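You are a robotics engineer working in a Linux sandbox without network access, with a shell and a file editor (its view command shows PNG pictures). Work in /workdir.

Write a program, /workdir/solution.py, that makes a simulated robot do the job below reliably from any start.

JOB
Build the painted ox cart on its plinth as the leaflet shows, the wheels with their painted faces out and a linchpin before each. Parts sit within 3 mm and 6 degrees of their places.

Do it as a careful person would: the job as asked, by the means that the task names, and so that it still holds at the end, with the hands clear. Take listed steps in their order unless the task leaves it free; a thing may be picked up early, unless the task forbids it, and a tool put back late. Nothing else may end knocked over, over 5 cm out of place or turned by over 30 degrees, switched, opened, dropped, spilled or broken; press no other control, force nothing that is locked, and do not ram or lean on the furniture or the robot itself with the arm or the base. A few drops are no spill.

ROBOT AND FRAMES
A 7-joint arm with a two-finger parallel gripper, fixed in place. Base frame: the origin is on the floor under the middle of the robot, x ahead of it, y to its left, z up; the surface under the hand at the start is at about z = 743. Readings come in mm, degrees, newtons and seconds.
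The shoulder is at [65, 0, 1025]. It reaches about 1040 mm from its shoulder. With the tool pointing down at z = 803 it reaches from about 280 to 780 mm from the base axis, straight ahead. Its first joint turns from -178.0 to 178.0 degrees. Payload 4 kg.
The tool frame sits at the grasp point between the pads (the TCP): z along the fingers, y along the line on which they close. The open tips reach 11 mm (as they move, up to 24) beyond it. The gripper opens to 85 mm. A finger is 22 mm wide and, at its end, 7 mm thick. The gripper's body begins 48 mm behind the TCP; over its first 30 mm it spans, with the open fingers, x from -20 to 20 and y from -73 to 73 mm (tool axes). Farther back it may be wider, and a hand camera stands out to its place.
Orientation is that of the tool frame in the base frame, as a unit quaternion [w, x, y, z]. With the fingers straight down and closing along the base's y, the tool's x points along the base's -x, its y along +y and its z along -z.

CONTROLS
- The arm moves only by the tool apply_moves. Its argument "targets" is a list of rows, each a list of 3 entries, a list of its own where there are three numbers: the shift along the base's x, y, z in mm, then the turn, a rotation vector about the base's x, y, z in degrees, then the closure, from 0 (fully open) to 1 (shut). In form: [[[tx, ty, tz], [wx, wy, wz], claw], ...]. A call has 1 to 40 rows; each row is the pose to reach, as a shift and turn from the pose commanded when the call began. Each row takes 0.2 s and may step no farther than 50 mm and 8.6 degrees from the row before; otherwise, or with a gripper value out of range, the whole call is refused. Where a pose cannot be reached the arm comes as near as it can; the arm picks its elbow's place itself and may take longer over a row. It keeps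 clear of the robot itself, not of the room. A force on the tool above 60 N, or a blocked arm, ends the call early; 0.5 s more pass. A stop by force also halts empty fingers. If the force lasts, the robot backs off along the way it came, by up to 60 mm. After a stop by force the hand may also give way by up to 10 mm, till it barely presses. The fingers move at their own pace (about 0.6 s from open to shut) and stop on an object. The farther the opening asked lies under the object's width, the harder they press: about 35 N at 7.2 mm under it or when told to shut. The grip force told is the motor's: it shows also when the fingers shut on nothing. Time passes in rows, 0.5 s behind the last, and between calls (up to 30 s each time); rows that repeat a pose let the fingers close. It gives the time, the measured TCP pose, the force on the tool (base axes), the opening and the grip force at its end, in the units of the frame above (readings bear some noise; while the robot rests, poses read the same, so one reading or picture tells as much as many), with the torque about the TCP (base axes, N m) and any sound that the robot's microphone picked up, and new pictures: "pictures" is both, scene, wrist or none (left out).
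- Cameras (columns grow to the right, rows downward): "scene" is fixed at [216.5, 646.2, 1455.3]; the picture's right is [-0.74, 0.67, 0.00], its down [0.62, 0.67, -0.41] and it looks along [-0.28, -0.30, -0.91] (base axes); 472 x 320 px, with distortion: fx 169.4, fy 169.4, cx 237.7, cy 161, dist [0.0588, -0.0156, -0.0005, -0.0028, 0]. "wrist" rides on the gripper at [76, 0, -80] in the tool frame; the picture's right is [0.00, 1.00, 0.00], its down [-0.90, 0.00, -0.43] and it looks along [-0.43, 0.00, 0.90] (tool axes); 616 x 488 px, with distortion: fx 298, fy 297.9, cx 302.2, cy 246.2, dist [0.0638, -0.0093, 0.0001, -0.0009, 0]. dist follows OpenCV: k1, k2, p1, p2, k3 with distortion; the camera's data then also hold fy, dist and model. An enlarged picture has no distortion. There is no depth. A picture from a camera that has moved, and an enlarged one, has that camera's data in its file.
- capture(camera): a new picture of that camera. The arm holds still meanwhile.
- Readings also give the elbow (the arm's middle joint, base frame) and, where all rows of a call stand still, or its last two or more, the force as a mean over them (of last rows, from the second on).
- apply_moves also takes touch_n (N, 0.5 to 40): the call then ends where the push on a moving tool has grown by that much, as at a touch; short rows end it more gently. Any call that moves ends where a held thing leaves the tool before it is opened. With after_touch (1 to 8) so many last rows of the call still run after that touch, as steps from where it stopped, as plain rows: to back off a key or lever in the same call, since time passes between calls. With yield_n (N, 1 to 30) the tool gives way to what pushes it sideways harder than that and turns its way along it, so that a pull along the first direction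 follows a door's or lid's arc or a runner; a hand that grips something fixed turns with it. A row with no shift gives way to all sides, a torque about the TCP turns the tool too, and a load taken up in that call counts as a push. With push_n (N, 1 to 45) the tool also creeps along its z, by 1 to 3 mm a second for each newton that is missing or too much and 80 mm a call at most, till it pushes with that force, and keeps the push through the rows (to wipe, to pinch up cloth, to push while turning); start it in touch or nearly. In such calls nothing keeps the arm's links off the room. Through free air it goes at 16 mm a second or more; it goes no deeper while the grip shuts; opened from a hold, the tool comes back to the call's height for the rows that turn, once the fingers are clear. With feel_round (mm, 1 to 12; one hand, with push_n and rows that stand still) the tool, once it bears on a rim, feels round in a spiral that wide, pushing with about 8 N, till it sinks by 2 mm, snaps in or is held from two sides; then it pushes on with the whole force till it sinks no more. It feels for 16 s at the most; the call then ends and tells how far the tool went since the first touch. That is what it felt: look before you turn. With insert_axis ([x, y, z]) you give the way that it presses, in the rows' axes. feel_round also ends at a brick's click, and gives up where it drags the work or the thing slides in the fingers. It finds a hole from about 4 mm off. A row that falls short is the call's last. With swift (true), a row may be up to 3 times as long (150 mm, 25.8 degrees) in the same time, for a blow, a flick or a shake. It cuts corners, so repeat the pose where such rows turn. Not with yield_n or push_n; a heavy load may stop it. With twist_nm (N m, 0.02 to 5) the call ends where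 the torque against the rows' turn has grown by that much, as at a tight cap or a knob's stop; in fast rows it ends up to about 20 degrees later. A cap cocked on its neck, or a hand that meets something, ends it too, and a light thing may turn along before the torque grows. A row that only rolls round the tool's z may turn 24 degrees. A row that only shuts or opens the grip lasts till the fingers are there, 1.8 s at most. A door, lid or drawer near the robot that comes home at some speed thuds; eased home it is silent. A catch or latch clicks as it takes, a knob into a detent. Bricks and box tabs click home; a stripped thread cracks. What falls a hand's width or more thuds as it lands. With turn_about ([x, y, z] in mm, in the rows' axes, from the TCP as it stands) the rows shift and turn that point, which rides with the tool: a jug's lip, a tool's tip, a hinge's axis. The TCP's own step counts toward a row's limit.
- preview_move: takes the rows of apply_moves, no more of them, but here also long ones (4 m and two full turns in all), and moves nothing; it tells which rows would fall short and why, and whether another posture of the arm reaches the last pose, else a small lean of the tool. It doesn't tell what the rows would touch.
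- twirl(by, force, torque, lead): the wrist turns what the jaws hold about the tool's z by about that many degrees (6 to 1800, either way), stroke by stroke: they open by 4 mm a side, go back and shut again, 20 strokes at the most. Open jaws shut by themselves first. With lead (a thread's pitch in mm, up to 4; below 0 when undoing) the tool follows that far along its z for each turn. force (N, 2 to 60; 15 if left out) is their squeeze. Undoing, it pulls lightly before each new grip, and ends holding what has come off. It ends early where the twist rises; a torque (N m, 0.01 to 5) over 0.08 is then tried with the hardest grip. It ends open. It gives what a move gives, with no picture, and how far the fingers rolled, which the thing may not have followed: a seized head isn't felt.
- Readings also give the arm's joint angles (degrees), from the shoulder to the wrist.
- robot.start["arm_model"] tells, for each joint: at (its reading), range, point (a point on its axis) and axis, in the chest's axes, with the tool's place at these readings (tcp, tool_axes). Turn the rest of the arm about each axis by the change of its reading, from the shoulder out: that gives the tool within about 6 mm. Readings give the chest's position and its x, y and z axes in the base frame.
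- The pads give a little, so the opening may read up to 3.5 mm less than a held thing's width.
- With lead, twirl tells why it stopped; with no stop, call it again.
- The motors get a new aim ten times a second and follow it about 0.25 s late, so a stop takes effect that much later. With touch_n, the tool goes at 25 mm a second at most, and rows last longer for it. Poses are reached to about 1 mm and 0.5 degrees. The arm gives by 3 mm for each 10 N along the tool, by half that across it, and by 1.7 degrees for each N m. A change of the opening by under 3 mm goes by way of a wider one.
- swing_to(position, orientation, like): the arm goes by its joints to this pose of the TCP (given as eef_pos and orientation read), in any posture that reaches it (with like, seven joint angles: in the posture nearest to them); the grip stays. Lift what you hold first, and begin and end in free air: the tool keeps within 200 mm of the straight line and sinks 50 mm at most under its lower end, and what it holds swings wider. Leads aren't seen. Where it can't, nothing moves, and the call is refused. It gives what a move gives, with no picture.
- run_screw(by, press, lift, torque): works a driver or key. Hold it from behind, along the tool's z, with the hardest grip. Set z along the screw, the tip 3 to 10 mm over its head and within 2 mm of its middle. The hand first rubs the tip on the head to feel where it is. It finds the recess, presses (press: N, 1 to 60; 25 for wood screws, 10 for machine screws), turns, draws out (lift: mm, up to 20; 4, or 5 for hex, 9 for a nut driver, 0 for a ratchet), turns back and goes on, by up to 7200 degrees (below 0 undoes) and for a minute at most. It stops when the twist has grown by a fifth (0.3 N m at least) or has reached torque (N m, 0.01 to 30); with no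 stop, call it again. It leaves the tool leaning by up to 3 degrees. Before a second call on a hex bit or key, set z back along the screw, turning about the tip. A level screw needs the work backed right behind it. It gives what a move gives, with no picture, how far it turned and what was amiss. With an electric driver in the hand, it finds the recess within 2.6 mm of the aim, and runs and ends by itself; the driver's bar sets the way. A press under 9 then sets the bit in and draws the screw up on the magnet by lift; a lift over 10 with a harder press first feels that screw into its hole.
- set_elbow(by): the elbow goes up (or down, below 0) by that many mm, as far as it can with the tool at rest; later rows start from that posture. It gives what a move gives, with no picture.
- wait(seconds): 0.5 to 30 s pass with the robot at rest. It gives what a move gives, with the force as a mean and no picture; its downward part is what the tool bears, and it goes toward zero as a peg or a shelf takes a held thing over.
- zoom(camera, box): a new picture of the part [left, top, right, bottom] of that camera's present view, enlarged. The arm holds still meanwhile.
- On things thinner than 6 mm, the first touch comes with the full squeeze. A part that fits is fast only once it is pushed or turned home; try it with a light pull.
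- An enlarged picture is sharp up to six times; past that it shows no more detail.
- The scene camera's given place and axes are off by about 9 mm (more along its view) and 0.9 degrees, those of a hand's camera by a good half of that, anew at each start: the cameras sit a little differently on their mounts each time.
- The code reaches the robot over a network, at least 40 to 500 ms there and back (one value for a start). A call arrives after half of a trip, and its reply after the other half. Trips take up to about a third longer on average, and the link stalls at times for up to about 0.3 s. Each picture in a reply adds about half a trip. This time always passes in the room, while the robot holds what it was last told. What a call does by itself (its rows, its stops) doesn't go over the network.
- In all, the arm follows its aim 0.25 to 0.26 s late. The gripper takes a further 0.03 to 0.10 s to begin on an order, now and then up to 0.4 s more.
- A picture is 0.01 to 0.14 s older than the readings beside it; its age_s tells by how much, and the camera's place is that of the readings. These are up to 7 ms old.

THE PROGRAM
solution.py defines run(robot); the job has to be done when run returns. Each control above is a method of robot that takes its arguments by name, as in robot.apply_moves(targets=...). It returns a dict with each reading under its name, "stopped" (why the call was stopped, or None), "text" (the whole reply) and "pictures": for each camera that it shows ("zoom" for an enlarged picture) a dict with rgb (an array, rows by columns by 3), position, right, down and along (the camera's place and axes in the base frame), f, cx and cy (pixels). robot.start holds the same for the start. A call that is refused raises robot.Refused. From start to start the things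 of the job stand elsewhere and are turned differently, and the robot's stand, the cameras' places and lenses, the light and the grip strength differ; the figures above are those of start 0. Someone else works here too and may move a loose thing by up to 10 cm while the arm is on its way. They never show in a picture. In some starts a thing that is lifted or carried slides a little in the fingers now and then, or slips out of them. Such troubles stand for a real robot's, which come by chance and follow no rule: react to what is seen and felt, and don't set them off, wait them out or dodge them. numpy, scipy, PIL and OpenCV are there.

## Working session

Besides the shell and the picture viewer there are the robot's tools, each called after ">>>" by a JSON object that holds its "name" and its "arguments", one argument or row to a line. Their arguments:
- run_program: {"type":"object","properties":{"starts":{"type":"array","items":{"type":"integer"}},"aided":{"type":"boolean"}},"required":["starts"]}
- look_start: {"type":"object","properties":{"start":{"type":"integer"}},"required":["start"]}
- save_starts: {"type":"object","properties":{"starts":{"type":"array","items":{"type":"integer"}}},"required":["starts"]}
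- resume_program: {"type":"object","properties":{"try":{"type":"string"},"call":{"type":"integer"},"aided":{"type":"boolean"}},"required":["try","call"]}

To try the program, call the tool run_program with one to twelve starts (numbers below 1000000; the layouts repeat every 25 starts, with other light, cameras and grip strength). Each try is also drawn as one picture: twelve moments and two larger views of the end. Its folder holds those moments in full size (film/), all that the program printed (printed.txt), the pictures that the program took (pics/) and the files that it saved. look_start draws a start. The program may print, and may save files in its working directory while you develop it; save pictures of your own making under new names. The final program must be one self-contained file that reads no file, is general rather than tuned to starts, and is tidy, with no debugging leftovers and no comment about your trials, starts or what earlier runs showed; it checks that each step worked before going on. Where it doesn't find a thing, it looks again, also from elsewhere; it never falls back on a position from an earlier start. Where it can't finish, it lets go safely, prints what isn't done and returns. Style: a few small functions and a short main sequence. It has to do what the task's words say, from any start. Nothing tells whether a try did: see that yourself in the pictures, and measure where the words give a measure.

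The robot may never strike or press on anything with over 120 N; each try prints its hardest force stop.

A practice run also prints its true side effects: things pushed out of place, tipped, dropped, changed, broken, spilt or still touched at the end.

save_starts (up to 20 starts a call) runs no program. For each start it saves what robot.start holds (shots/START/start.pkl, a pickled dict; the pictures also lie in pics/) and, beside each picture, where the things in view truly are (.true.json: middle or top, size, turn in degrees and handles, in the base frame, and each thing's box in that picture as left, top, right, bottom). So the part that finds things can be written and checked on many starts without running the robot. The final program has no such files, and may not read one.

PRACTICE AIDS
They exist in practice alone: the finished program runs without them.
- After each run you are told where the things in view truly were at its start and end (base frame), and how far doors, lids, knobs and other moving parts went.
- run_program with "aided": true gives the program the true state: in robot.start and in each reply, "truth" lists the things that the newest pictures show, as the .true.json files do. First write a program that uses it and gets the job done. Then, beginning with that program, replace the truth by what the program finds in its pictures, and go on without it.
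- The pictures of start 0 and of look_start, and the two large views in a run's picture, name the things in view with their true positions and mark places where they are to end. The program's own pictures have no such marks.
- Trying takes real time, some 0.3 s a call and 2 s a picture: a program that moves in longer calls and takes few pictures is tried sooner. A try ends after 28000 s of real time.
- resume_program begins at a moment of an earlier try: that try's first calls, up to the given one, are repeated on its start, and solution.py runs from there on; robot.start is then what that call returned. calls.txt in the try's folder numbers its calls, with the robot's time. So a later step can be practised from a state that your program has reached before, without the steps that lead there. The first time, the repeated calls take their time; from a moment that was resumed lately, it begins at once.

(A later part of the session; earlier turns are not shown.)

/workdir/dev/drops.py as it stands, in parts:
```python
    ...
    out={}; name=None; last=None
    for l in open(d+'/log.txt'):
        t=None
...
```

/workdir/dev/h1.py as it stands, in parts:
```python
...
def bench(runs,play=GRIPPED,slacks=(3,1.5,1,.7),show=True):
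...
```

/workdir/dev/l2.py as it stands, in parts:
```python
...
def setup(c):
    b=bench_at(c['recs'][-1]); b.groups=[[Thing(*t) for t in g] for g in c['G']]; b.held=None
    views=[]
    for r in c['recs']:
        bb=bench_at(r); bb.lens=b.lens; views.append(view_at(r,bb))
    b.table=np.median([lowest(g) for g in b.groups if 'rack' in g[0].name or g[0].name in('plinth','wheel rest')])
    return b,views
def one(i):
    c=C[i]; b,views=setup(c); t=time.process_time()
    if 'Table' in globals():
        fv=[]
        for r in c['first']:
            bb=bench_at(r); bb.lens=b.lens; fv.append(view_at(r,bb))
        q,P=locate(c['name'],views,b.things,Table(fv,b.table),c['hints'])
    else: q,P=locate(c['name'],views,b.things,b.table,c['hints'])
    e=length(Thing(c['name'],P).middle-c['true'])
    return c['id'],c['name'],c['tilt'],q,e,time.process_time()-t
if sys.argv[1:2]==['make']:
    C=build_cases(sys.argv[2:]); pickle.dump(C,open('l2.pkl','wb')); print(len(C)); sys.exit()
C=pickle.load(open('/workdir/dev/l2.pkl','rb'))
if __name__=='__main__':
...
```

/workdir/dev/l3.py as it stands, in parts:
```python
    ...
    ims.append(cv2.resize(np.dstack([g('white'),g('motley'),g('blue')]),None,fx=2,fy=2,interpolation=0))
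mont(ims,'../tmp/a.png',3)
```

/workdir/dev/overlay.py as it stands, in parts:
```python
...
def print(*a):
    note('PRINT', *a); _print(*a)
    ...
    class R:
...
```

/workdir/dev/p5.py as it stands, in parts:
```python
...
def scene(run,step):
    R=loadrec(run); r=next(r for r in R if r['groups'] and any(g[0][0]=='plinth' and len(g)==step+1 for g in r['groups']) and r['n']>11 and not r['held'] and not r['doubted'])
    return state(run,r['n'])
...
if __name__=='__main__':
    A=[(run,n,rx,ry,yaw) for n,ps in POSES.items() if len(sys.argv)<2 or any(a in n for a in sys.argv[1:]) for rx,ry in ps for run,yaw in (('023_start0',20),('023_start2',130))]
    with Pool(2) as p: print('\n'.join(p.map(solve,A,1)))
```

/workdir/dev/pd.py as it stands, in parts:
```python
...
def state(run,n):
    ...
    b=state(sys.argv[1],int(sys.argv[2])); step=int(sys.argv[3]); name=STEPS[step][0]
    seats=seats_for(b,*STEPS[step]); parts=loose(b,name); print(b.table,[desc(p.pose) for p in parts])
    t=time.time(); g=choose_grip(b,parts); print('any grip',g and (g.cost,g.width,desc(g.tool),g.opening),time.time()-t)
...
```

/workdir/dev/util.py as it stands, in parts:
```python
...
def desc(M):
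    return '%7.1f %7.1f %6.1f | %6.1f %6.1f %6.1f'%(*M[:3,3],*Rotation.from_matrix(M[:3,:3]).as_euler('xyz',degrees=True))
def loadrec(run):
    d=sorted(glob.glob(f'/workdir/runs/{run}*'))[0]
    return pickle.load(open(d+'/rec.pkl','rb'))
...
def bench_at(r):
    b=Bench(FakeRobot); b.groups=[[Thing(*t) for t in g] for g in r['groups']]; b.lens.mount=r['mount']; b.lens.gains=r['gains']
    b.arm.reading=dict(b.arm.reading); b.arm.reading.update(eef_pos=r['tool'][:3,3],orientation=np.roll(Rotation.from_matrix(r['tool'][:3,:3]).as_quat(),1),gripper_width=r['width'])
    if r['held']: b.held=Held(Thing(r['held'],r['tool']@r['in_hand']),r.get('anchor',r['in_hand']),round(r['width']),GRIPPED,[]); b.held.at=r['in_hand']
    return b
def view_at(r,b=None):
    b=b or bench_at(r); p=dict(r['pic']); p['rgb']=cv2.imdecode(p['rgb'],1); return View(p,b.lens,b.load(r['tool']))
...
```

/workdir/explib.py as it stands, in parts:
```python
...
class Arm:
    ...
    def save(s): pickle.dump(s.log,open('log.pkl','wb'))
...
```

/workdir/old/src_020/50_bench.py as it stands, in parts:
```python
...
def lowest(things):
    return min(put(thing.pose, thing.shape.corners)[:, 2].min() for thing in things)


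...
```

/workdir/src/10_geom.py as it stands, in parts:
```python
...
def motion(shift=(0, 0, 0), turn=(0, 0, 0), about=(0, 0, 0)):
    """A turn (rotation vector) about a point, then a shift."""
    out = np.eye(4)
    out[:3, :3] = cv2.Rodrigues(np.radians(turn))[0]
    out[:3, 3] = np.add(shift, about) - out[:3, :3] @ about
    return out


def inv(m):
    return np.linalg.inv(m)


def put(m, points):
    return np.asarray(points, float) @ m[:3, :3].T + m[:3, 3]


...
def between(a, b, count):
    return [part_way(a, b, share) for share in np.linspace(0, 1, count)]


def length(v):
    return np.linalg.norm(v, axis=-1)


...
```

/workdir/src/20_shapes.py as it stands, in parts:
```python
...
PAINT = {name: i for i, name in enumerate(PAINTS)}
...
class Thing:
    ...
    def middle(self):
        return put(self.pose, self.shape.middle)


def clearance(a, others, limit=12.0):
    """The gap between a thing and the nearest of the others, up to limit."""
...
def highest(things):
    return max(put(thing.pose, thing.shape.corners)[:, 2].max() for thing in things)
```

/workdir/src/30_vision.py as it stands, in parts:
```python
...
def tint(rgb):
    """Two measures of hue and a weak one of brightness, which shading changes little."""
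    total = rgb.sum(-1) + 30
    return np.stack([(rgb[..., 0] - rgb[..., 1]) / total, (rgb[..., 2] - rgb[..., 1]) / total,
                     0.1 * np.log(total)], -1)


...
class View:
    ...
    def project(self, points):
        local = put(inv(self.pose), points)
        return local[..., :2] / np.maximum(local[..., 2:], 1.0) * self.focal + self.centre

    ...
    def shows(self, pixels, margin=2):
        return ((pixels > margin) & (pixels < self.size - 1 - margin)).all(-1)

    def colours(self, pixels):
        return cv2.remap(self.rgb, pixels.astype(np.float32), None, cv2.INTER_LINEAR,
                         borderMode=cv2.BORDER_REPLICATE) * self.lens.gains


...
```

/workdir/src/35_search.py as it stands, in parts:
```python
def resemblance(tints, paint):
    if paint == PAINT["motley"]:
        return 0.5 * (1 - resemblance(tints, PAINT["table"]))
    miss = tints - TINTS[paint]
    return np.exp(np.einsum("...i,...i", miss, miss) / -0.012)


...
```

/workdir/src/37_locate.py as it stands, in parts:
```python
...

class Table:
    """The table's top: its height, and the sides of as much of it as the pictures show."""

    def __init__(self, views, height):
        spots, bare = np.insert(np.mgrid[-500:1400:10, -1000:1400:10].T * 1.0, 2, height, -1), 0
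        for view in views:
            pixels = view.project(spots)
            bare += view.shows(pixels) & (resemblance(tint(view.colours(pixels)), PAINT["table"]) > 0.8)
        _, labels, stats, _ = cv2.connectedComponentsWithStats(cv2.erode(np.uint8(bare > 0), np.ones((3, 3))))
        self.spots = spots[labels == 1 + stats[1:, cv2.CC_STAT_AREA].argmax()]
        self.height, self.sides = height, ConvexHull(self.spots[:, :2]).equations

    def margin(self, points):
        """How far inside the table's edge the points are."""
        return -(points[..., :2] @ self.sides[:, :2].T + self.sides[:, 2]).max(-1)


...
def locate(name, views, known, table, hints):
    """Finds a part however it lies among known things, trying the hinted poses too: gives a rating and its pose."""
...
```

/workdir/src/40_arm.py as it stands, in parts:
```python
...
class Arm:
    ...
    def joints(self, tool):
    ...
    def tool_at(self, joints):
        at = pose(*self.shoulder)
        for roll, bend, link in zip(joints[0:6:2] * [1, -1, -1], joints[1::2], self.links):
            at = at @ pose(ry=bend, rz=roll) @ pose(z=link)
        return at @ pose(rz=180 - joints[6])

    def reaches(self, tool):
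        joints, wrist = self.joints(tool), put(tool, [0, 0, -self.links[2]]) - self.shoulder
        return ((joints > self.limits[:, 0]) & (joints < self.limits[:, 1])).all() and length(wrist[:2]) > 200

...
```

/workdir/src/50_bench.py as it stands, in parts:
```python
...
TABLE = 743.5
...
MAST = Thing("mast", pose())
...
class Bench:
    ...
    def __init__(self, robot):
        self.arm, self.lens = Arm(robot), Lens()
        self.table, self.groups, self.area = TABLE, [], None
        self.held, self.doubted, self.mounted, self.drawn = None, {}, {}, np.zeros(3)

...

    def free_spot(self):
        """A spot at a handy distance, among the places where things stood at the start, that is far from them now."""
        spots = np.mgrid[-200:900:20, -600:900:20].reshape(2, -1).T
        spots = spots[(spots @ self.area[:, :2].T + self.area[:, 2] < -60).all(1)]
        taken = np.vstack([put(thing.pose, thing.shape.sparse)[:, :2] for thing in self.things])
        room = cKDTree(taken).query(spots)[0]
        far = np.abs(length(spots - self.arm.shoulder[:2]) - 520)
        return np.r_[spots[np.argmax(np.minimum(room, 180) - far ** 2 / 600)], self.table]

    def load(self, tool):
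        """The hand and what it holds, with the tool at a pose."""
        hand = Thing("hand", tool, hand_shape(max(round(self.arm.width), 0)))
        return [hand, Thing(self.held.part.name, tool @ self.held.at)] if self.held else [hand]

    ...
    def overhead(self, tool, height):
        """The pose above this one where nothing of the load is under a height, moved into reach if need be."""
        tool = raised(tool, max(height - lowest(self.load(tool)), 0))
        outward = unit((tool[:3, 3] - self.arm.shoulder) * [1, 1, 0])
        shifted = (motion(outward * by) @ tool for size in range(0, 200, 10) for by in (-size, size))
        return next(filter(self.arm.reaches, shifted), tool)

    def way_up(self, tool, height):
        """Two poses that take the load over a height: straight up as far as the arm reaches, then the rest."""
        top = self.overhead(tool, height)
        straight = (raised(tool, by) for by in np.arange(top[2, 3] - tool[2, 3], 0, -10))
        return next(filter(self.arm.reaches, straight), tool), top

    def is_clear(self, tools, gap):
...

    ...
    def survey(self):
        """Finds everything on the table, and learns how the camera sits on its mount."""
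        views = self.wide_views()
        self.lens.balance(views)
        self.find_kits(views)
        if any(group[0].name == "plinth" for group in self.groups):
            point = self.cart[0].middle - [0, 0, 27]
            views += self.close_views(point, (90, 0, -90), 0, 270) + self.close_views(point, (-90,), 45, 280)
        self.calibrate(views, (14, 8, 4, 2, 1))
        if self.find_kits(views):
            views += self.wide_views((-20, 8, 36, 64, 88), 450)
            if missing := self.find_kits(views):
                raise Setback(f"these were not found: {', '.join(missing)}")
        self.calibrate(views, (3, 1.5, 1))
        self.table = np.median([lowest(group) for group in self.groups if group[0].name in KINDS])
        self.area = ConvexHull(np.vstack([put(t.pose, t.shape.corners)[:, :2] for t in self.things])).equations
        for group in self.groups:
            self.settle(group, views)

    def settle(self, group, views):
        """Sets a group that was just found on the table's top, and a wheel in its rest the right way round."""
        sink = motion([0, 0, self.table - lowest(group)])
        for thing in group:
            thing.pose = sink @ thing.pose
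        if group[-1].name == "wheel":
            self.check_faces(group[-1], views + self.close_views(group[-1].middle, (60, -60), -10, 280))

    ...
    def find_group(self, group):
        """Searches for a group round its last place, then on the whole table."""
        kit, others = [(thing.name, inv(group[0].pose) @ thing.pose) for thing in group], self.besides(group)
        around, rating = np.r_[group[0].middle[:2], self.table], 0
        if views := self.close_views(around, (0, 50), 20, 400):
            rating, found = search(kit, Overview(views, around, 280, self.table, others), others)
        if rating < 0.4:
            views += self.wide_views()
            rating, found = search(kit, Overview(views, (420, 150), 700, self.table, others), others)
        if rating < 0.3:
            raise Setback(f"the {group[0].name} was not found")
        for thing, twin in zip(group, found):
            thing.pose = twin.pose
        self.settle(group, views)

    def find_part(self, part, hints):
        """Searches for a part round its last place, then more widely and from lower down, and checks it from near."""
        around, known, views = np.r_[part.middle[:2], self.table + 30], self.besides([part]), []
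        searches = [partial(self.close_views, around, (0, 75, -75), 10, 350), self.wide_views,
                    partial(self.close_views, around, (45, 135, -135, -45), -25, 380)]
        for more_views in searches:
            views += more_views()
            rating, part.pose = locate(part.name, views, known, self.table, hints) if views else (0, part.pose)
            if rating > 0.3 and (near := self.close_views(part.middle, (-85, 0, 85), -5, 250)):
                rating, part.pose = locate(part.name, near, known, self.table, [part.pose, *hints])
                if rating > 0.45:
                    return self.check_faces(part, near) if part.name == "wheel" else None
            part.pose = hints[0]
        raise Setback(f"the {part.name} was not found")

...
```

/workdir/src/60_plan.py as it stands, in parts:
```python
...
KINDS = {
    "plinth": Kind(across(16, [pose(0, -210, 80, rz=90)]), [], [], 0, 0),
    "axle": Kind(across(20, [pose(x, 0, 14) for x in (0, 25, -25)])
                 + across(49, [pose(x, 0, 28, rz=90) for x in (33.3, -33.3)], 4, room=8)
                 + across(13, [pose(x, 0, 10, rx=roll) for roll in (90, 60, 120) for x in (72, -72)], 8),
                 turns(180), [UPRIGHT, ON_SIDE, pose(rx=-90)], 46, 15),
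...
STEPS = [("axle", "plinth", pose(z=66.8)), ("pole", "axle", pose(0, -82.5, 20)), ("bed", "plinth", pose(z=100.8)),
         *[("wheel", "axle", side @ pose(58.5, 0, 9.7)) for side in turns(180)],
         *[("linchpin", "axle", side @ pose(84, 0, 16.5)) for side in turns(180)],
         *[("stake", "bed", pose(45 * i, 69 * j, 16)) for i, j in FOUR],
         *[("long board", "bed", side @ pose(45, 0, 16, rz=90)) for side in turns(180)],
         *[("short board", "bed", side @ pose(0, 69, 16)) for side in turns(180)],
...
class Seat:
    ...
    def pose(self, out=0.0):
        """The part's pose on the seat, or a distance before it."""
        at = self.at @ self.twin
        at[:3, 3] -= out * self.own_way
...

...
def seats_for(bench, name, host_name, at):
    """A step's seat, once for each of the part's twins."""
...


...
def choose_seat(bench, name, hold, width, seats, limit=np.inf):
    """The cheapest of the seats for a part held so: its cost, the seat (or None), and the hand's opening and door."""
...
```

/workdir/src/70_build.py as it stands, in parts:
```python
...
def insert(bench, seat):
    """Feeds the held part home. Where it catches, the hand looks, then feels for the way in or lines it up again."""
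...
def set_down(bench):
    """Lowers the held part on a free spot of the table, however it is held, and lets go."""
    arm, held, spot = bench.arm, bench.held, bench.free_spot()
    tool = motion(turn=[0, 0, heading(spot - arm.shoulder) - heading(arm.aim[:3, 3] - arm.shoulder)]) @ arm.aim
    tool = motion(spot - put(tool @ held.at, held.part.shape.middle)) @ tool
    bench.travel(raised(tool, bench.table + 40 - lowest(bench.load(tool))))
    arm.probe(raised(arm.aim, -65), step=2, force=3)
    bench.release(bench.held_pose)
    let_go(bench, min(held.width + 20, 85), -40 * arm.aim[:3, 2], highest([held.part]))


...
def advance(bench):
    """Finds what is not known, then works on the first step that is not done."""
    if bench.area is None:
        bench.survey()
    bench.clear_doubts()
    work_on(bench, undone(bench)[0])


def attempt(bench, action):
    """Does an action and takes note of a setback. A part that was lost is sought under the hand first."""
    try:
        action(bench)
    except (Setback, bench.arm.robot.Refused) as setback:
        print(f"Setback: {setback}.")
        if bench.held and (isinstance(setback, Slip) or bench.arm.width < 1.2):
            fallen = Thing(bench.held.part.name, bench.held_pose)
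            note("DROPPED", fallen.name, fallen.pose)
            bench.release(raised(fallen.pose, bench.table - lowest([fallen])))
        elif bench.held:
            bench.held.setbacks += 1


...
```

```bash
cd /workdir && python - <<'E'
import re
p='src/50_bench.py'; s=open(p).read()
s=s.replace("self.table, self.groups, self.area = TABLE, [], None","self.table, self.groups = None, []")
a=s.index("    def free_spot(self):"); b=s.index("    def load(self, tool):")
s=s[:a]+'''    def free_spot(self):
        """A spot on the table at a handy distance that is far from the things and from the table's edge."""
        spots = self.table.spots
        taken = np.vstack([put(thing.pose, thing.shape.sparse)[:, :2] for thing in [MAST, *self.things]])
        room = np.minimum(cKDTree(taken).query(spots[:, :2])[0], self.table.margin(spots))
        far = np.abs(length((spots - self.arm.shoulder)[:, :2]) - 520)
        return spots[np.argmax(np.minimum(room, 180) - far ** 2 / 600)]

'''+s[b:]
s=s.replace('''        self.table = np.median([lowest(group) for group in self.groups if group[0].name in KINDS])
        self.area = ConvexHull(np.vstack([put(t.pose, t.shape.corners)[:, :2] for t in self.things])).equations
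''','''        self.table = Table(views, np.median([lowest(group) for group in self.groups if group[0].name in KINDS]))
''')
s=s.replace("self.table - lowest(group)","self.table.height - lowest(group)")
s=s.replace("np.r_[group[0].middle[:2], self.table], 0","np.r_[group[0].middle[:2], self.table.height], 0")
s=s.replace("280, self.table, others","280, around[2], others").replace("700, self.table, others","700, around[2], others")
s=s.replace("self.table + 30]","self.table.height + 30]")
open(p,'w').write(s)
p='src/70_build.py'; s=open(p).read()
s=s.replace("bench.table + 40","bench.table.height + 40").replace("bench.table - lowest","bench.table.height - lowest").replace("bench.area is None","not bench.table")
open(p,'w').write(s)
p='dev/util.py'; s=open(p).read()
s+='''
def table_of(R,b):
    fv=[]
    for r in R[:9]:
        bb=bench_at(r); bb.lens=b.lens; fv.append(view_at(r,bb))
    return Table(fv,np.median([lowest(g) for g in b.groups if 'rack' in g[0].name or g[0].name in('plinth','wheel rest')]))
'''
open(p,'w').write(s)
p='dev/pd.py'; s=open(p).read()
s=re.sub(r"    b.area = .*\n    b.table=.*\n","    b.table=table_of(R,b)\n",s).replace("print(b.table,","print(b.table.height,")
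open(p,'w').write(s)
E
cat > dev/t1.py <<'E'
from pd import *
ims=[]
for run in ['023_start0','023_start2','023_start4','023_start8','024_start21','024_start14']:
    b=state(run,12); T=b.table; im=np.zeros((240,190,3),np.uint8)
    f=lambda p:(np.int32((np.asarray(p)[...,:2]+[500,1000])/10))
    I=f(T.spots); im[I[:,1],I[:,0]]=(60,90,90)
    g=np.mgrid[-500:1400:10,-1000:1400:10].T*1.0; m=np.abs(T.margin(g))<7; im[m]=(255,255,255)
    for t in b.things:
        I=f(put(t.pose,t.shape.sparse)); im[I[:,1],I[:,0]]=(200,120,60)
    s=f(b.free_spot()); cv2.circle(im,(int(s[0]),int(s[1])),2,(255,0,0),-1); s=f(b.arm.shoulder); cv2.circle(im,(int(s[0]),int(s[1])),2,(0,255,0),-1)
    ims.append(cv2.resize(im[::-1],None,fx=2,fy=2,interpolation=0)); print(run,b.free_spot())
Image.fromarray(np.vstack([np.hstack(ims[:3]),np.hstack(ims[3:])])).save('../tmp/a.png')
E
cd dev && export OMP_NUM_THREADS=1 && python t1.py
```

```text
023_start0 [640.   290.   743.79]
023_start2 [ 420.   -490.    743.48]
023_start4 [580.   260.   743.82]
023_start8 [680.    10.   743.67]
024_start21 [640.    20.   744.11]
024_start14 [640.   -60.   743.53]
```

View /workdir/tmp/a.png

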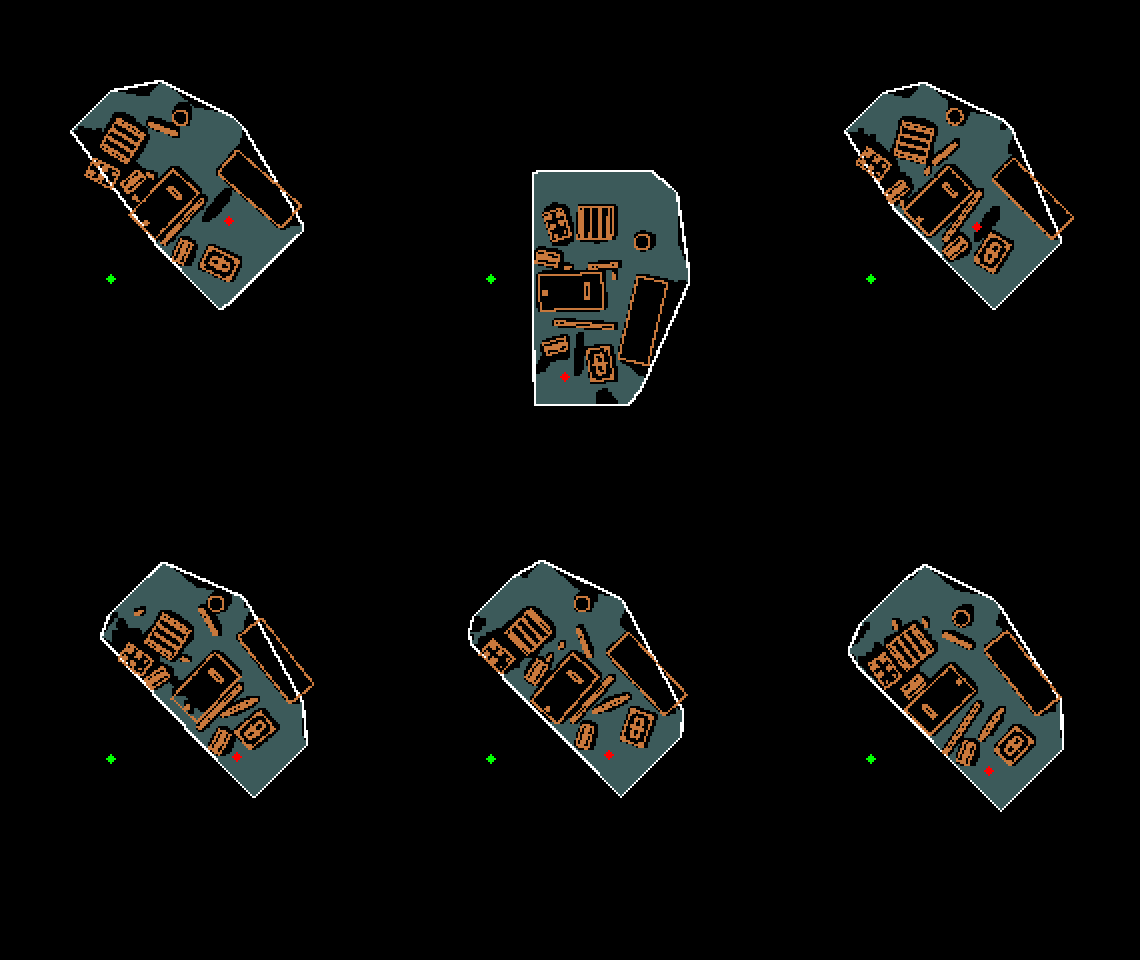

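```bash
cd /workdir && python - <<'E'
import re
p='src/37_locate.py'; s=open(p).read()
a=s.index("class Table:"); b=s.index("    def margin(self, points):")
s=s[:a]+'''class Table:
    """The table's top under some things: its height, the spots of it that the pictures show, and its sides."""

    def __init__(self, views, things):
        self.height = np.median([lowest([thing]) for thing in things])
        spots, bare = np.insert(np.mgrid[-500:1400:10, -1000:1400:10].T * 1.0, 2, self.height, -1), 0
        for view in views:
            pixels = view.project(spots)
            bare += view.shows(pixels) & (resemblance(tint(view.colours(pixels)), PAINT["table"]) > 0.8)
        _, labels, stats, _ = cv2.connectedComponentsWithStats(cv2.erode(np.uint8(bare > 0), np.ones((3, 3))))
        self.spots = spots[labels == 1 + stats[1:, cv2.CC_STAT_AREA].argmax()]
        corners = [put(thing.pose, thing.shape.corners) for thing in things]
        self.sides = ConvexHull(np.vstack([self.spots, *corners])[:, :2]).equations

'''+s[b:]
open(p,'w').write(s)
p='src/50_bench.py'; s=open(p).read()
s=s.replace('''Table(views, np.median([lowest(group) for group in self.groups if group[0].name in KINDS]))''','''Table(views, [group[0] for group in self.groups if group[0].name not in ("tin", "leaflet")])''')
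open(p,'w').write(s)
p='dev/util.py'; s=open(p).read()
s=s[:s.index("    return Table(fv")]+'''    r=next(x for x in R if len(x['groups'])>8 and x['n']>10)
    return Table(fv,[Thing(*g[0]) for g in r['groups'] if g[0][0] not in ('tin','leaflet')])
'''
open(p,'w').write(s)
p='dev/p5.py'; s=open(p).read()
s=s.replace("r=next(r for r in R if r['groups'] and any(g[0][0]=='plinth' and len(g)==step+1 for g in r['groups']) and r['n']>11 and not r['held'] and not r['doubted'])","r=[r for r in R if r['groups'] and any(g[0][0]=='plinth' and len(g)==step+1 for g in r['groups']) and r['n']>9 and not r['held']][0]")
open(p,'w').write(s)
E
cd dev && export OMP_NUM_THREADS=1 && time python p5.py
```

```text
t0 axle (90,0) y20: c22 w49 l19>70 None up001 | c0 w20 l0>0 plinth up001 | OK t27
t2 axle (90,0) y130: c21 w49 l19>70 None up001 | c0 w20 l0>0 plinth up001 | OK t20
t0 axle (180,0) y20: NOGRIP t101
t2 axle (180,0) y130: NOGRIP t64
t0 pole (0,90) y20: c21 w14 l40>89 axle up00-1 | OK t3
t2 pole (0,90) y130: c20 w14 l40>89 axle up00-1 | OK t10
t0 bed (90,0) y20: c7 w40 l39>50 plinth up001 | OK t0
t2 bed (90,0) y130: c7 w40 l39>50 plinth up001 | OK t0
t0 bed (0,90) y20: NOGRIP t0
t2 bed (0,90) y130: NOGRIP t0
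t0 bed (180,0) y20: NOGRIP t9
t2 bed (180,0) y130: NOGRIP t10
t0 wheel (0,-90) y20: c13 w26 l19>70 axle up0-11 | OK t5
t2 wheel (0,-90) y130: c17 w26 l20>80 axle up0-11 | OK t21
t0 wheel (0,90) y20: NOGRIP t3
t2 wheel (0,90) y130: NOGRIP t9
t0 wheel (0,0) y20: c1 w12 l0>0 axle up001 | OK t0
t2 wheel (0,0) y130: c1 w12 l0>0 axle up001 | OK t0
t0 linchpin (0,90) y20: c10 w12 l19>70 axle up001 | OK t0
t2 linchpin (0,90) y130: c7 w12 l39>50 axle up001 | OK t0
t0 linchpin (180,0) y20: NOGRIP t113
t2 linchpin (180,0) y130: NOGRIP t69
t0 stake (90,0) y20: c7 w18 l39>50 bed up001 | OK t0
t2 stake (90,0) y130: c7 w18 l39>50 bed up001 | OK t0
t0 long board (90,0) y20: c30 w61 l20>70 board rack up100 | c7 w5 l39>50 bed up001 | OK t6
t2 long board (90,0) y130: c24 w61 l29>59 board rack up100 | c7 w5 l39>50 bed up001 | OK t7
t0 long board (180,0) y20: c53 w5 l30>60 board rack up-100 | c49 w5 l25>70 board rack up001 | c2 w5 l20>20 bed up001 | OK t30
t2 long board (180,0) y130: c53 w5 l40>50 board rack up100 | c13 w5 l0>0 board rack up100 | c7 w5 l39>50 bed up001 | OK t27
t0 short board (90,0) y20: c29 w61 l20>70 board rack up100 | c7 w5 l49>39 bed up001 | OK t17
t2 short board (90,0) y130: c25 w61 l29>59 board rack up100 | c7 w5 l49>39 bed up001 | OK t16
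t0 short board (0,90) y20: c12 w5 l0>0 board rack up-100 | c7 w5 l49>39 bed up001 | OK t17
t2 short board (0,90) y130: c8 w5 l39>50 bed up001 | OK t0
t0 yoke (90,0) y20: c22 w14 l50>90 plinth up001 | OK t13
t2 yoke (90,0) y130: c30 w14 l0>0 None up010 | c21 w14 l29>90 plinth up001 | OK t22
t0 yoke (180,0) y20: NOGRIP t18
t2 yoke (180,0) y130: NOGRIP t10
real	5m38.718s
user	11m8.229s
sys	0m0.903s
```

```bash
cd /workdir && grep -H "left the tool" runs/0{18,19,20,21,22,23,24}*/log.txt | grep -v TEXT | awk -F'[/:]' '{print $2}' | sort | uniq -c | tr '\n' ';'; echo; grep -H DROPPED runs/0{18,19,20,21,22,23}*/log.txt | sed 's/runs\///; s/\/log.txt//' | cut -c1-120; ls runs | cut -c1-3 | uniq -c | tr '\n' ';'; cat dev/drops.py lg.sh
```

```text
      2 018_start2;      2 020_start1;      4 020_start7;      4 021_start1;      5 021_start10;      2 021_start11;      4 021_start2;      2 021_start22;      2 021_start4;      2 021_start6;      2 021_start7;      2 021_start9;
018_start2: 104.5 c37  DROPPED axle
020_start1:1499.5 c651 DROPPED short board
020_start7: 128.4 c37  DROPPED axle
020_start7: 808.9 c401 DROPPED long board
023_start15: 891.1 c377 DROPPED wheel [570.5 12.2 820.2 | -0.2 0.1 96.5]
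023_start15:1097.1 c457 DROPPED linchpin [337.4 104.2 941.7 | 39.0 74.2 144.9]
023_start15:1165.1 c487 DROPPED linchpin [320.5 134.7 887.8 | 25.8 89.9 63.3]
023_start15:1673.3 c735 DROPPED long board [575.1 -26.3 912.3 | -0.0 0.3 6.2]
023_start16:1014.4 c429 DROPPED yoke [571.9 392.0 890.4 | 0.3 -0.0 1.8]
023_start3: 305.6 c136 DROPPED wheel [289.4 471.9 826.5 | 0.1 0.1 151.5]
      1 002;      1 004;      1 005;      1 006;      1 007;      1 008;      1 009;      4 010;      6 011;      2 012;      3 013;      1 014;      1 015;      1 016;      1 017;      4 018;      1 019;      2 020;     12 021;      8 022;     12 023;     12 024;import sys,re,glob
# the sequence of events per part name in each start, in short
want=sys.argv[2:]
for d in sorted(glob.glob(f'/workdir/runs/{sys.argv[1]}*'),key=lambda d:int(d.split('start')[1])):
    out={}; name=None; last=None
    for l in open(d+'/log.txt'):
        t=None
        if m:=re.search(r' plan (.*?) (\d+)\.\d+ \[.*lean (\d+)\.\d+ (\d+) \d+ \[.*\] (\d+)',l): name=m[1]; t=f'P{m[2]}/l{m[3]}/w{m[4]}'+('d' if int(m[5]) else '')
        elif 'DROPPED' in l: t='DROP'
        elif m:=re.search(r' locate (.*?) \[(\d+).*?\] (\S+) \[(\S+) (\S+) (\S+) \|.*?\] (Terr \[(.*?)\] tilt (\d+))?',l):
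            name=m[1]; e=max(abs(float(x)) for x in m[8].split()) if m[8] else -1
            t=f'L{m[2]}:{m[3]}'+(f't{m[9]}' if e<6 else 'X')
        elif m:=re.search(r' confirm (\S+) ',l): t=f'C{m[1]}'
        elif m:=re.search(r' gap (\S+) (\S+) ',l): t='g%d'%float(m[2])
        elif m:=re.search(r'Setback: (.*)\.',l):
            t=None if 'forced' in l or 'slipped' in l else '!'+' '.join(w for w in m[1].split() if w not in('the','there','is','that','long','short','board','to','its'))[:22]
        elif m:=re.search(r' (drag|push) ',l): t=m[1].upper()
        if t and name:
            o=out.setdefault(name,[])
            if len(o)<int(34): o.append(t)
    for n,o in out.items():
        if (not want or n in want) and any(t[0] in 'DL!' for t in o): print(d.split('start')[1],n+':',' '.join(o))
#!/bin/bash
# brief log of a run folder
d=$(ls -d /workdir/runs/$1* | head -1); grep -v "search\| \. \|look\|  fit" $d/log.txt | cut -c1-${2:-200}
```

```bash
cd /workdir/dev && python - <<'E'
s=open('l2.py').read()
a=s.index("    b.table=np.median"); b=s.index("    e=length(Thing")
s=s[:a]+'''    fv=[]
    for r in c['first']:
        bb=bench_at(r); bb.lens=b.lens; fv.append(view_at(r,bb))
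    b.table=Table(fv,[g[0] for g in b.groups if 'rack' in g[0].name or g[0].name in('plinth','wheel rest')])
    return b,views
def one(i):
    c=C[i]; b,views=setup(c); t=time.process_time()
    q,P=locate(c['name'],views,b.things,b.table,c['hints'])
'''+s[b:]
open('l2.py','w').write(s)
E
cat l3.py shows.py; export OMP_NUM_THREADS=1; time python l2.py board
```

```text
from l2 import *
ims=[]
for a in sys.argv[1:]:
    c=next(c for c in C if c['id'][4:]==a); b,views=setup(c); fv=[]
    for r in c['first']:
        bb=bench_at(r); bb.lens=b.lens; fv.append(view_at(r,bb))
    T=Table(fv,b.table); q,P=locate(c['name'],views,b.things,T,c['hints']); print(a,q,desc(P),c['true'],c['tilt'])
    v=views[0]; e=Evidence(v,b.things,T); t=Thing(c['name'],P)
    ims.append(draw(v,[t],b.things))
    g=lambda p: np.clip(128+50*e.gains[PAINT[p]],0,255).astype(np.uint8)
    ims.append(cv2.resize(np.dstack([g('orange')]*3),None,fx=2,fy=2,interpolation=0))
    ims.append(cv2.resize(np.dstack([g('white'),g('motley'),g('blue')]),None,fx=2,fy=2,interpolation=0))
mont(ims,'../tmp/a.png',3)
from util import *
# python shows.py RUN start/n start/n ... [raw]
ims=[]; raw='raw' in sys.argv; C={}
for a in sys.argv[2:]:
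    if '/' not in a: continue
    s,n=a.split('/'); n=int(n)
    if s not in C: C[s]=pickle.load(open(f'/workdir/runs/{sys.argv[1]}_start{s}/rec.pkl','rb'))
    r=C[s][n-1]; b=bench_at(r); v=view_at(r,b); th=b.things
    for things,q in r['fits']:
        for name,P in things:
            c=[t for t in th+v.riders if t.name==name]
            if c: min(c,key=lambda t:length((t.pose-P)[:3,3])).pose=P
    im=draw(v,[] if raw else [t for t in th+v.riders[1:] if t.name!='leaflet'],th,1)
    cv2.putText(im,a,(5,20),0,.7,(255,255,0),2); ims.append(im)
mont(ims,'../tmp/a.png',3)
15/218 long  t0 q0.51 e5; 10/149 long  t0 q0.37 e8; 10/158 long  t137 q0.08 e371; 11/146 long  t0 q0.21 e3; 20/150 long  t0 q0.21 e15; 22/149 long  t0 q0.34 e11; 22/162 long  t180 q0.13 e278; 23/142 long  t0 q0.38 e42; 23/150 long  t65 q0.94 e11; 6/157 long  t0 q0.31 e31; 7/143 long  t0 q0.47 e4;
ok 11/19 mean q 0.74 time 3.5
real	0m35.364s
user	1m7.690s
sys	0m1.254s
```

```bash
cd /workdir/dev && python shows.py 024 10/149 10/158 11/146 20/150 22/149 22/162 23/142 6/157 7/143 raw
```

```text
(no output)
```

View /workdir/tmp/a.png

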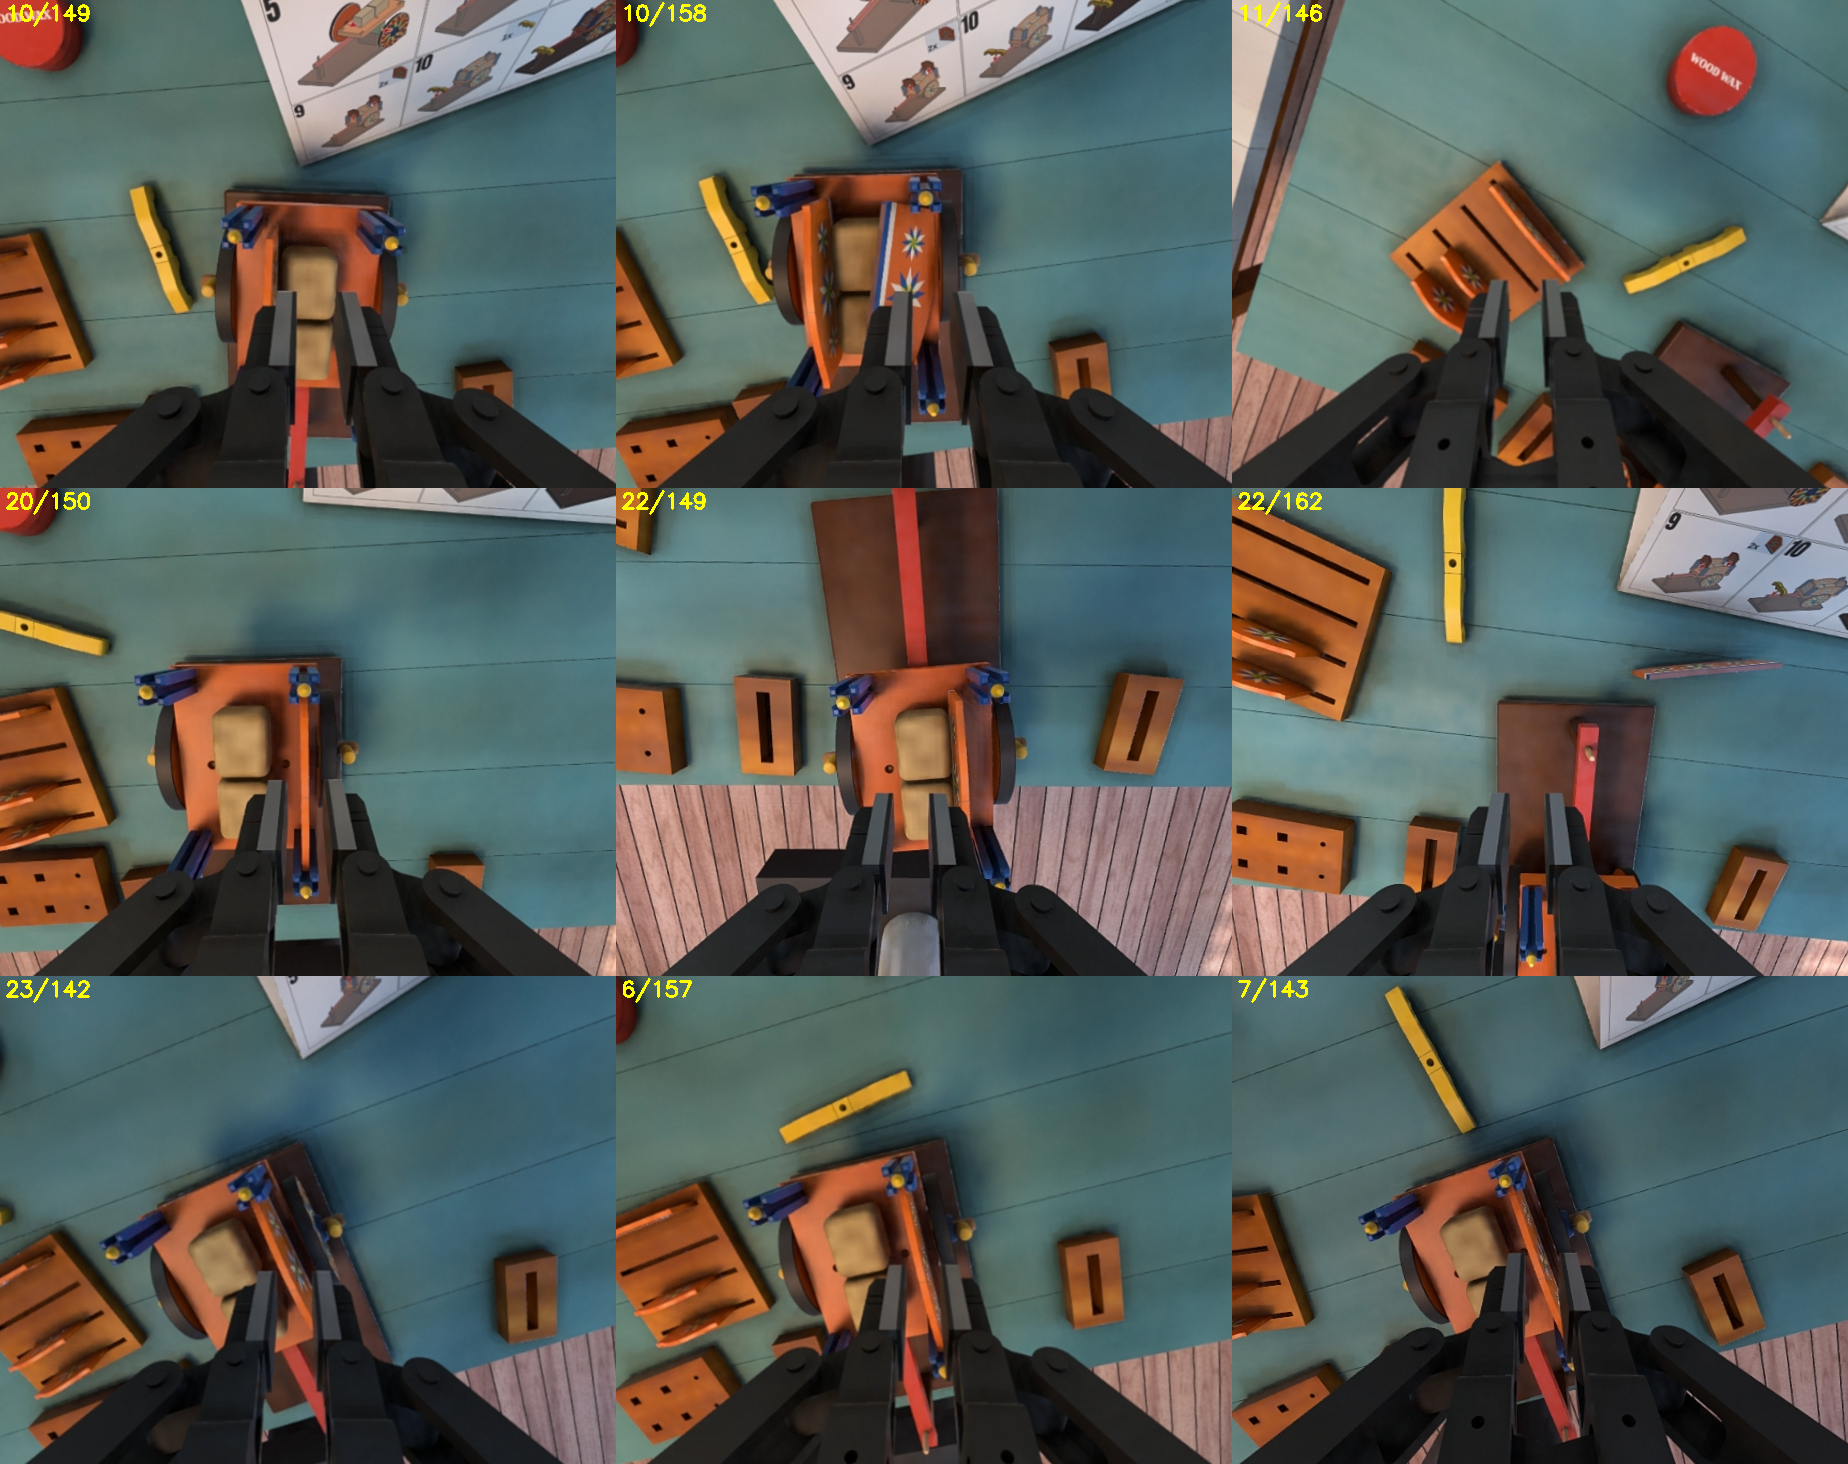

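```bash
cd /workdir && for s in 9 20 21 22; do echo == $s; grep "Setback\|left out" runs/024_start$s/log.txt | sed 's/PRINT Setback://' | awk '{$1="";print}' | cut -c1-60 | tr '\n' ';' | cut -c1-1500; echo; done; grep -n -m1 -B14 "no clear way" runs/024_start20/log.txt | cut -c1-190
```

```text
== 9
 c112 forced.; c278 forced.; c304 forced.; c344 forced.; c436 the stake does not go home.; c499 the stake does not go home.; c526 the stake rack is not where it was.; c588 the stake does not go home.; c638 the stake is not where it was.; c665 the stake is not where it was.; c698 the stake is not where it was.; c725 the plinth is not where it was.; c743 the plinth is not where it was.; c842 the plinth is not where it was.;

== 20
 c109 forced.; c268 forced.; c292 there is no clear way for the hand.; c292 there is no clear way for the hand.; c326 there is no clear way for the hand.; c326 there is no clear way for the hand.; c331 forced.; c395 there is no clear way for the hand.; c395 there is no clear way for the hand.; c398 forced.; c570 forced.; c603 forced.; c645 the fingers did not get hold of the long board.; c675 the fingers did not get hold of the long board.; c767 the fingers did not get hold of the long board.; c797 the fingers did not get hold of the long board.; c827 the fingers did not get hold of the long board.; c862 the fingers did not get hold of the long board.; c892 the fingers did not get hold of the long board.; c922 the fingers did not get hold of the long board.; c952 the fingers did not get hold of the long board.; c982 the fingers did not get hold of the long board.; c1012 the fingers did not get hold of the long board.; c1042 the fingers did not get hold of the long board.; c1072 the fingers did not get hold of the long board.; c1102 the fingers did not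 get hold of the long board.; c1132 the fingers did not get hold of the long board.;

== 21
 c145 a part slipped out of the fingers.; c214 the plinth is not where it was.; c260 the wheel is not where it was.; c346 the linchpin is not where it was.; c368 there is no grip that brings the linchpin to its seat.; c391 there is no grip that brings the linchpin to its seat.; c414 there is no grip that brings the linchpin to its seat.; c437 there is no grip that brings the linchpin to its seat.; c460 there is no grip that brings the linchpin to its seat.; c483 there is no grip that brings the linchpin to its seat.; c506 there is no grip that brings the linchpin to its seat.; c529 there is no grip that brings the linchpin to its seat.; c552 there is no grip that brings the linchpin to its seat.; c575 there is no grip that brings the linchpin to its seat.; c598 there is no grip that brings the linchpin to its seat.; c621 there is no grip that brings the linchpin to its seat.; c644 there is no grip that brings the linchpin to its seat.; c667 there is no grip that brings the linchpin to its seat.; c690 there is no grip that brings the linchpin to its seat.;

== 22
 c108 the bed is not where it was.; c147 forced.; c182 the plinth is not where it was.; c342 forced.; c367 forced.; c407 forced.; c544 forced.; c589 forced.; c687 there is no place for the long board as it is held.; c687 there is no place for the long board as it is held.; c687 there is no place for the long board as it is held.; c687 there is no place for the long board as it is held.; c729 the long board is not where it was.; c767 the long board is not where it was.; c797 the long board is not where it was.; c810 PRINT A view is left out: there is no clear way for th; c825 the long board is not where it was.; c856 the long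 board is not where it was.; c885 the long board is not where it was.; c898 PRINT A view is left out: there is no clear way for th; c916 the long board is not where it was.; c940 PRINT A view is left out: there is no clear way for th; c954 the long board is not where it was.; c1094 the fingers did not get hold of the long board.; c1171 the fingers did not get hold of the long board.;

504- 637.4 c285      fit [81] stake rack 4 q 0.94 n 288 [ 0.03  0.39  0.    0.    0.   -0.12]
505- 637.4 c285      fit [81] stake 1 q 0.96 n 45 [0.01 0.11 0.   0.   0.   0.1 ]
506- 637.4 c285      fit [81] board rack 5 q 0.93 n 405 [0.11 0.11 0.   0.   0.   0.09]
507- 637.4 c285      fit [81] wheel rest 1 q 0.77 n 117 [-0.29  0.16  0.    0.    0.    0.13]
508- 639.7 c286    . apply (6, [0.0, 0.6, -119.4], 0.6)  [347.4 313.6 870.0 | 180.0 0.0 -89.4] e [0.8 0.6 1.2] w34.2 F [-0.2, 0.4, 0.4] 
509- 639.7 c287   look 82 
510- 639.7 c287      fit [82] stake rack 4 q 0.85 n 401 [-0.18 -0.05  0.    0.    0.    0.09]
511- 639.7 c287      fit [81, 82] stake rack 4 q 0.88 n 689 [ 0.04  0.03  0.    0.    0.   -0.03]
512- 639.7 c287      fit [81, 82] stake 1 q 0.81 n 125 [-0.05  0.05  0.    0.    0.    0.01]
513- 640.9 c288    . apply (1, [-0.2, 0.0, -3.0], 0.6)  [346.7 313.2 866.4 | 180.0 0.0 -89.4] e [0.3 0.1 0.6] w34.2 F [-0.6, 0.1, 0.1] 
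514- 642.5 c289    . apply (5, [0.0, 0.0, -12.9], 0.6) {'touch_n': 4.0} [346.8 313.0 853.4 | 180.0 0.0 -89.4] e [ 0.4 -0.1  0.5] w34.2 F [0.2, 0.0, -0.3] 
515- 645.0 c290    . apply (9, [0.0, 0.0, -25.0], 0.6) {'touch_n': 4.0} [345.8 313.0 827.7 | 180.0 0.0 -89.4] e [-0.6 -0.1 -0.2] w34.2 F [-0.4, -0.9, 0.0] 
516- 646.2 c291    . apply (2, [0.0, 0.0, 0.0], 1.0)  [345.9 313.0 827.7 | 180.0 0.0 -89.4] e [-0.5 -0.1 -0.2] w18.1 F [-0.4, 0.7, 0.0] 
517- 648.4 c292    . apply (8, [0.0, 0.0, 28.0], 1.0)  [346.9 313.3 856.3 | 180.0 0.0 -89.4] e [0.5 0.2 0.4] w18.1 F [0.1, 0.3, -0.1] 
518: 648.4 c292 PRINT Setback: there is no clear way for the hand.
```

```bash
cd /workdir && sed -n '519,524p' runs/024_start20/log.txt | cut -c1-190; cat > dev/t1.py <<'E'
from pd import *
b=state('024_start20',82); R=loadrec('024_start20'); r=R[82]
b=bench_at(r); arm=b.arm; arm.aim=pose(346.9,313.3,856.3,180,0,-89.4); b.arm.reading['gripper_width']=18
seats=seats_for(b,*STEPS[7]); held=b.held
_,seat,*_=choose_seat(b,'stake',inv(held.at),18,seats)
top=highest(b.cart); near=seat.pose(seat.depth+12)@inv(held.at)
aside = near[:3, 1] * [1, 1, 0] * np.sign(near[:3, 1] @ (arm.shoulder - near[:3, 3])) * 70
goal=b.overhead(motion(aside)@near,top+25); print(desc(near),desc(goal),arm.reaches(goal),b.ceiling)
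for extra in (0,20,45,80,130,200):
    (bend, up), (drop, over) = b.way_up(arm.aim, b.ceiling + extra), b.way_up(goal, b.ceiling + extra)
    swept = [arm.tool_at(joints) for joints in np.linspace(arm.joints(up), arm.joints(over), 14)]
    print(extra,min(lowest(b.load(t)) for t in swept),b.is_clear(swept[1:-1],15),b.is_clear(between(bend, up, 4)[1:],2),b.is_clear(between(over, drop, 4) + between(drop, goal, 5), 2),arm.joints(up),arm.joints(over))
    print([ (t.name,round(clearance(x,[t],15))) for tl in swept for x in b.load(tl) for t in [MAST,*b.things] if clearance(x,[t],15)<15])
E
cd dev; python t1.py
```

```text
 648.4 c292 PRINT Setback: there is no clear way for the hand.
 653.0 c293    . apply (10, [0.0, 0.0, 182.2], 1.0)  [346.7 313.1 1037.2 | 180.0 0.0 -89.4] e [ 0.3  0.  -0.9] w18.1 F [-0.6, 0.6, -0.5] 
 654.0 c294    . swing   [323.9 313.0 1038.3 | -179.9 0.1 -89.4] e [-0.5  0.4  0.2] w18.1 F [-0.1, 0.9, 0.8] 
 655.8 c295    . apply (6, [-0.0, -0.0, -102.4], 1.0)  [324.2 312.0 934.8 | 180.0 0.0 -89.4] e [-0.2 -0.6 -0.9] w18.1 F [-0.2, -0.1, 0.4] 
 655.8 c296   look 83 
 655.8 c296   held 83 stake [-0.4  0.  -0.5 -0.   1.5  0.1] Terr [0.2 1.  0.8] tilt 0
  631.3   -24.7  945.5 | -180.0    0.0  -91.6   561.3   -22.8  992.5 | -180.0    0.0  -91.6 True 965.1003164751556
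0 965.1003164751558 True True False [  47.51   16.69    0.     88.08   -0.     75.23 -136.91] [ -2.6   27.12   0.    72.33  -0.    80.55 -88.95]
[]
20 985.1003164751555 True True False [  47.51   16.08    0.     85.19   -0.     78.73 -136.91] [ -2.6   26.73   0.    69.28  -0.    83.99 -88.95]
[]
45 1010.1003164751558 True True False [  47.51   15.54    0.     81.31   -0.     83.15 -136.91] [ -2.6   26.48   0.    65.11  -0.    88.41 -88.95]
[]
80 1045.1003164751555 True True False [  47.51   15.22    0.     75.35   -0.     89.43 -136.91] [ -2.6   26.64   0.    58.47  -0.    94.89 -88.95]
[]
130 1095.1003164751555 True True False [  47.51   15.74    0.     65.5    -0.     98.76 -136.91] [ -2.6   28.13   0.    46.79  -0.   105.08 -88.95]
[]
200 1165.1003164751555 True True False [  47.51    1.03    0.     70.01   -0.    108.96 -136.91] [ -2.6   35.51   0.    19.48  -0.   125.01 -88.95]
[]
```

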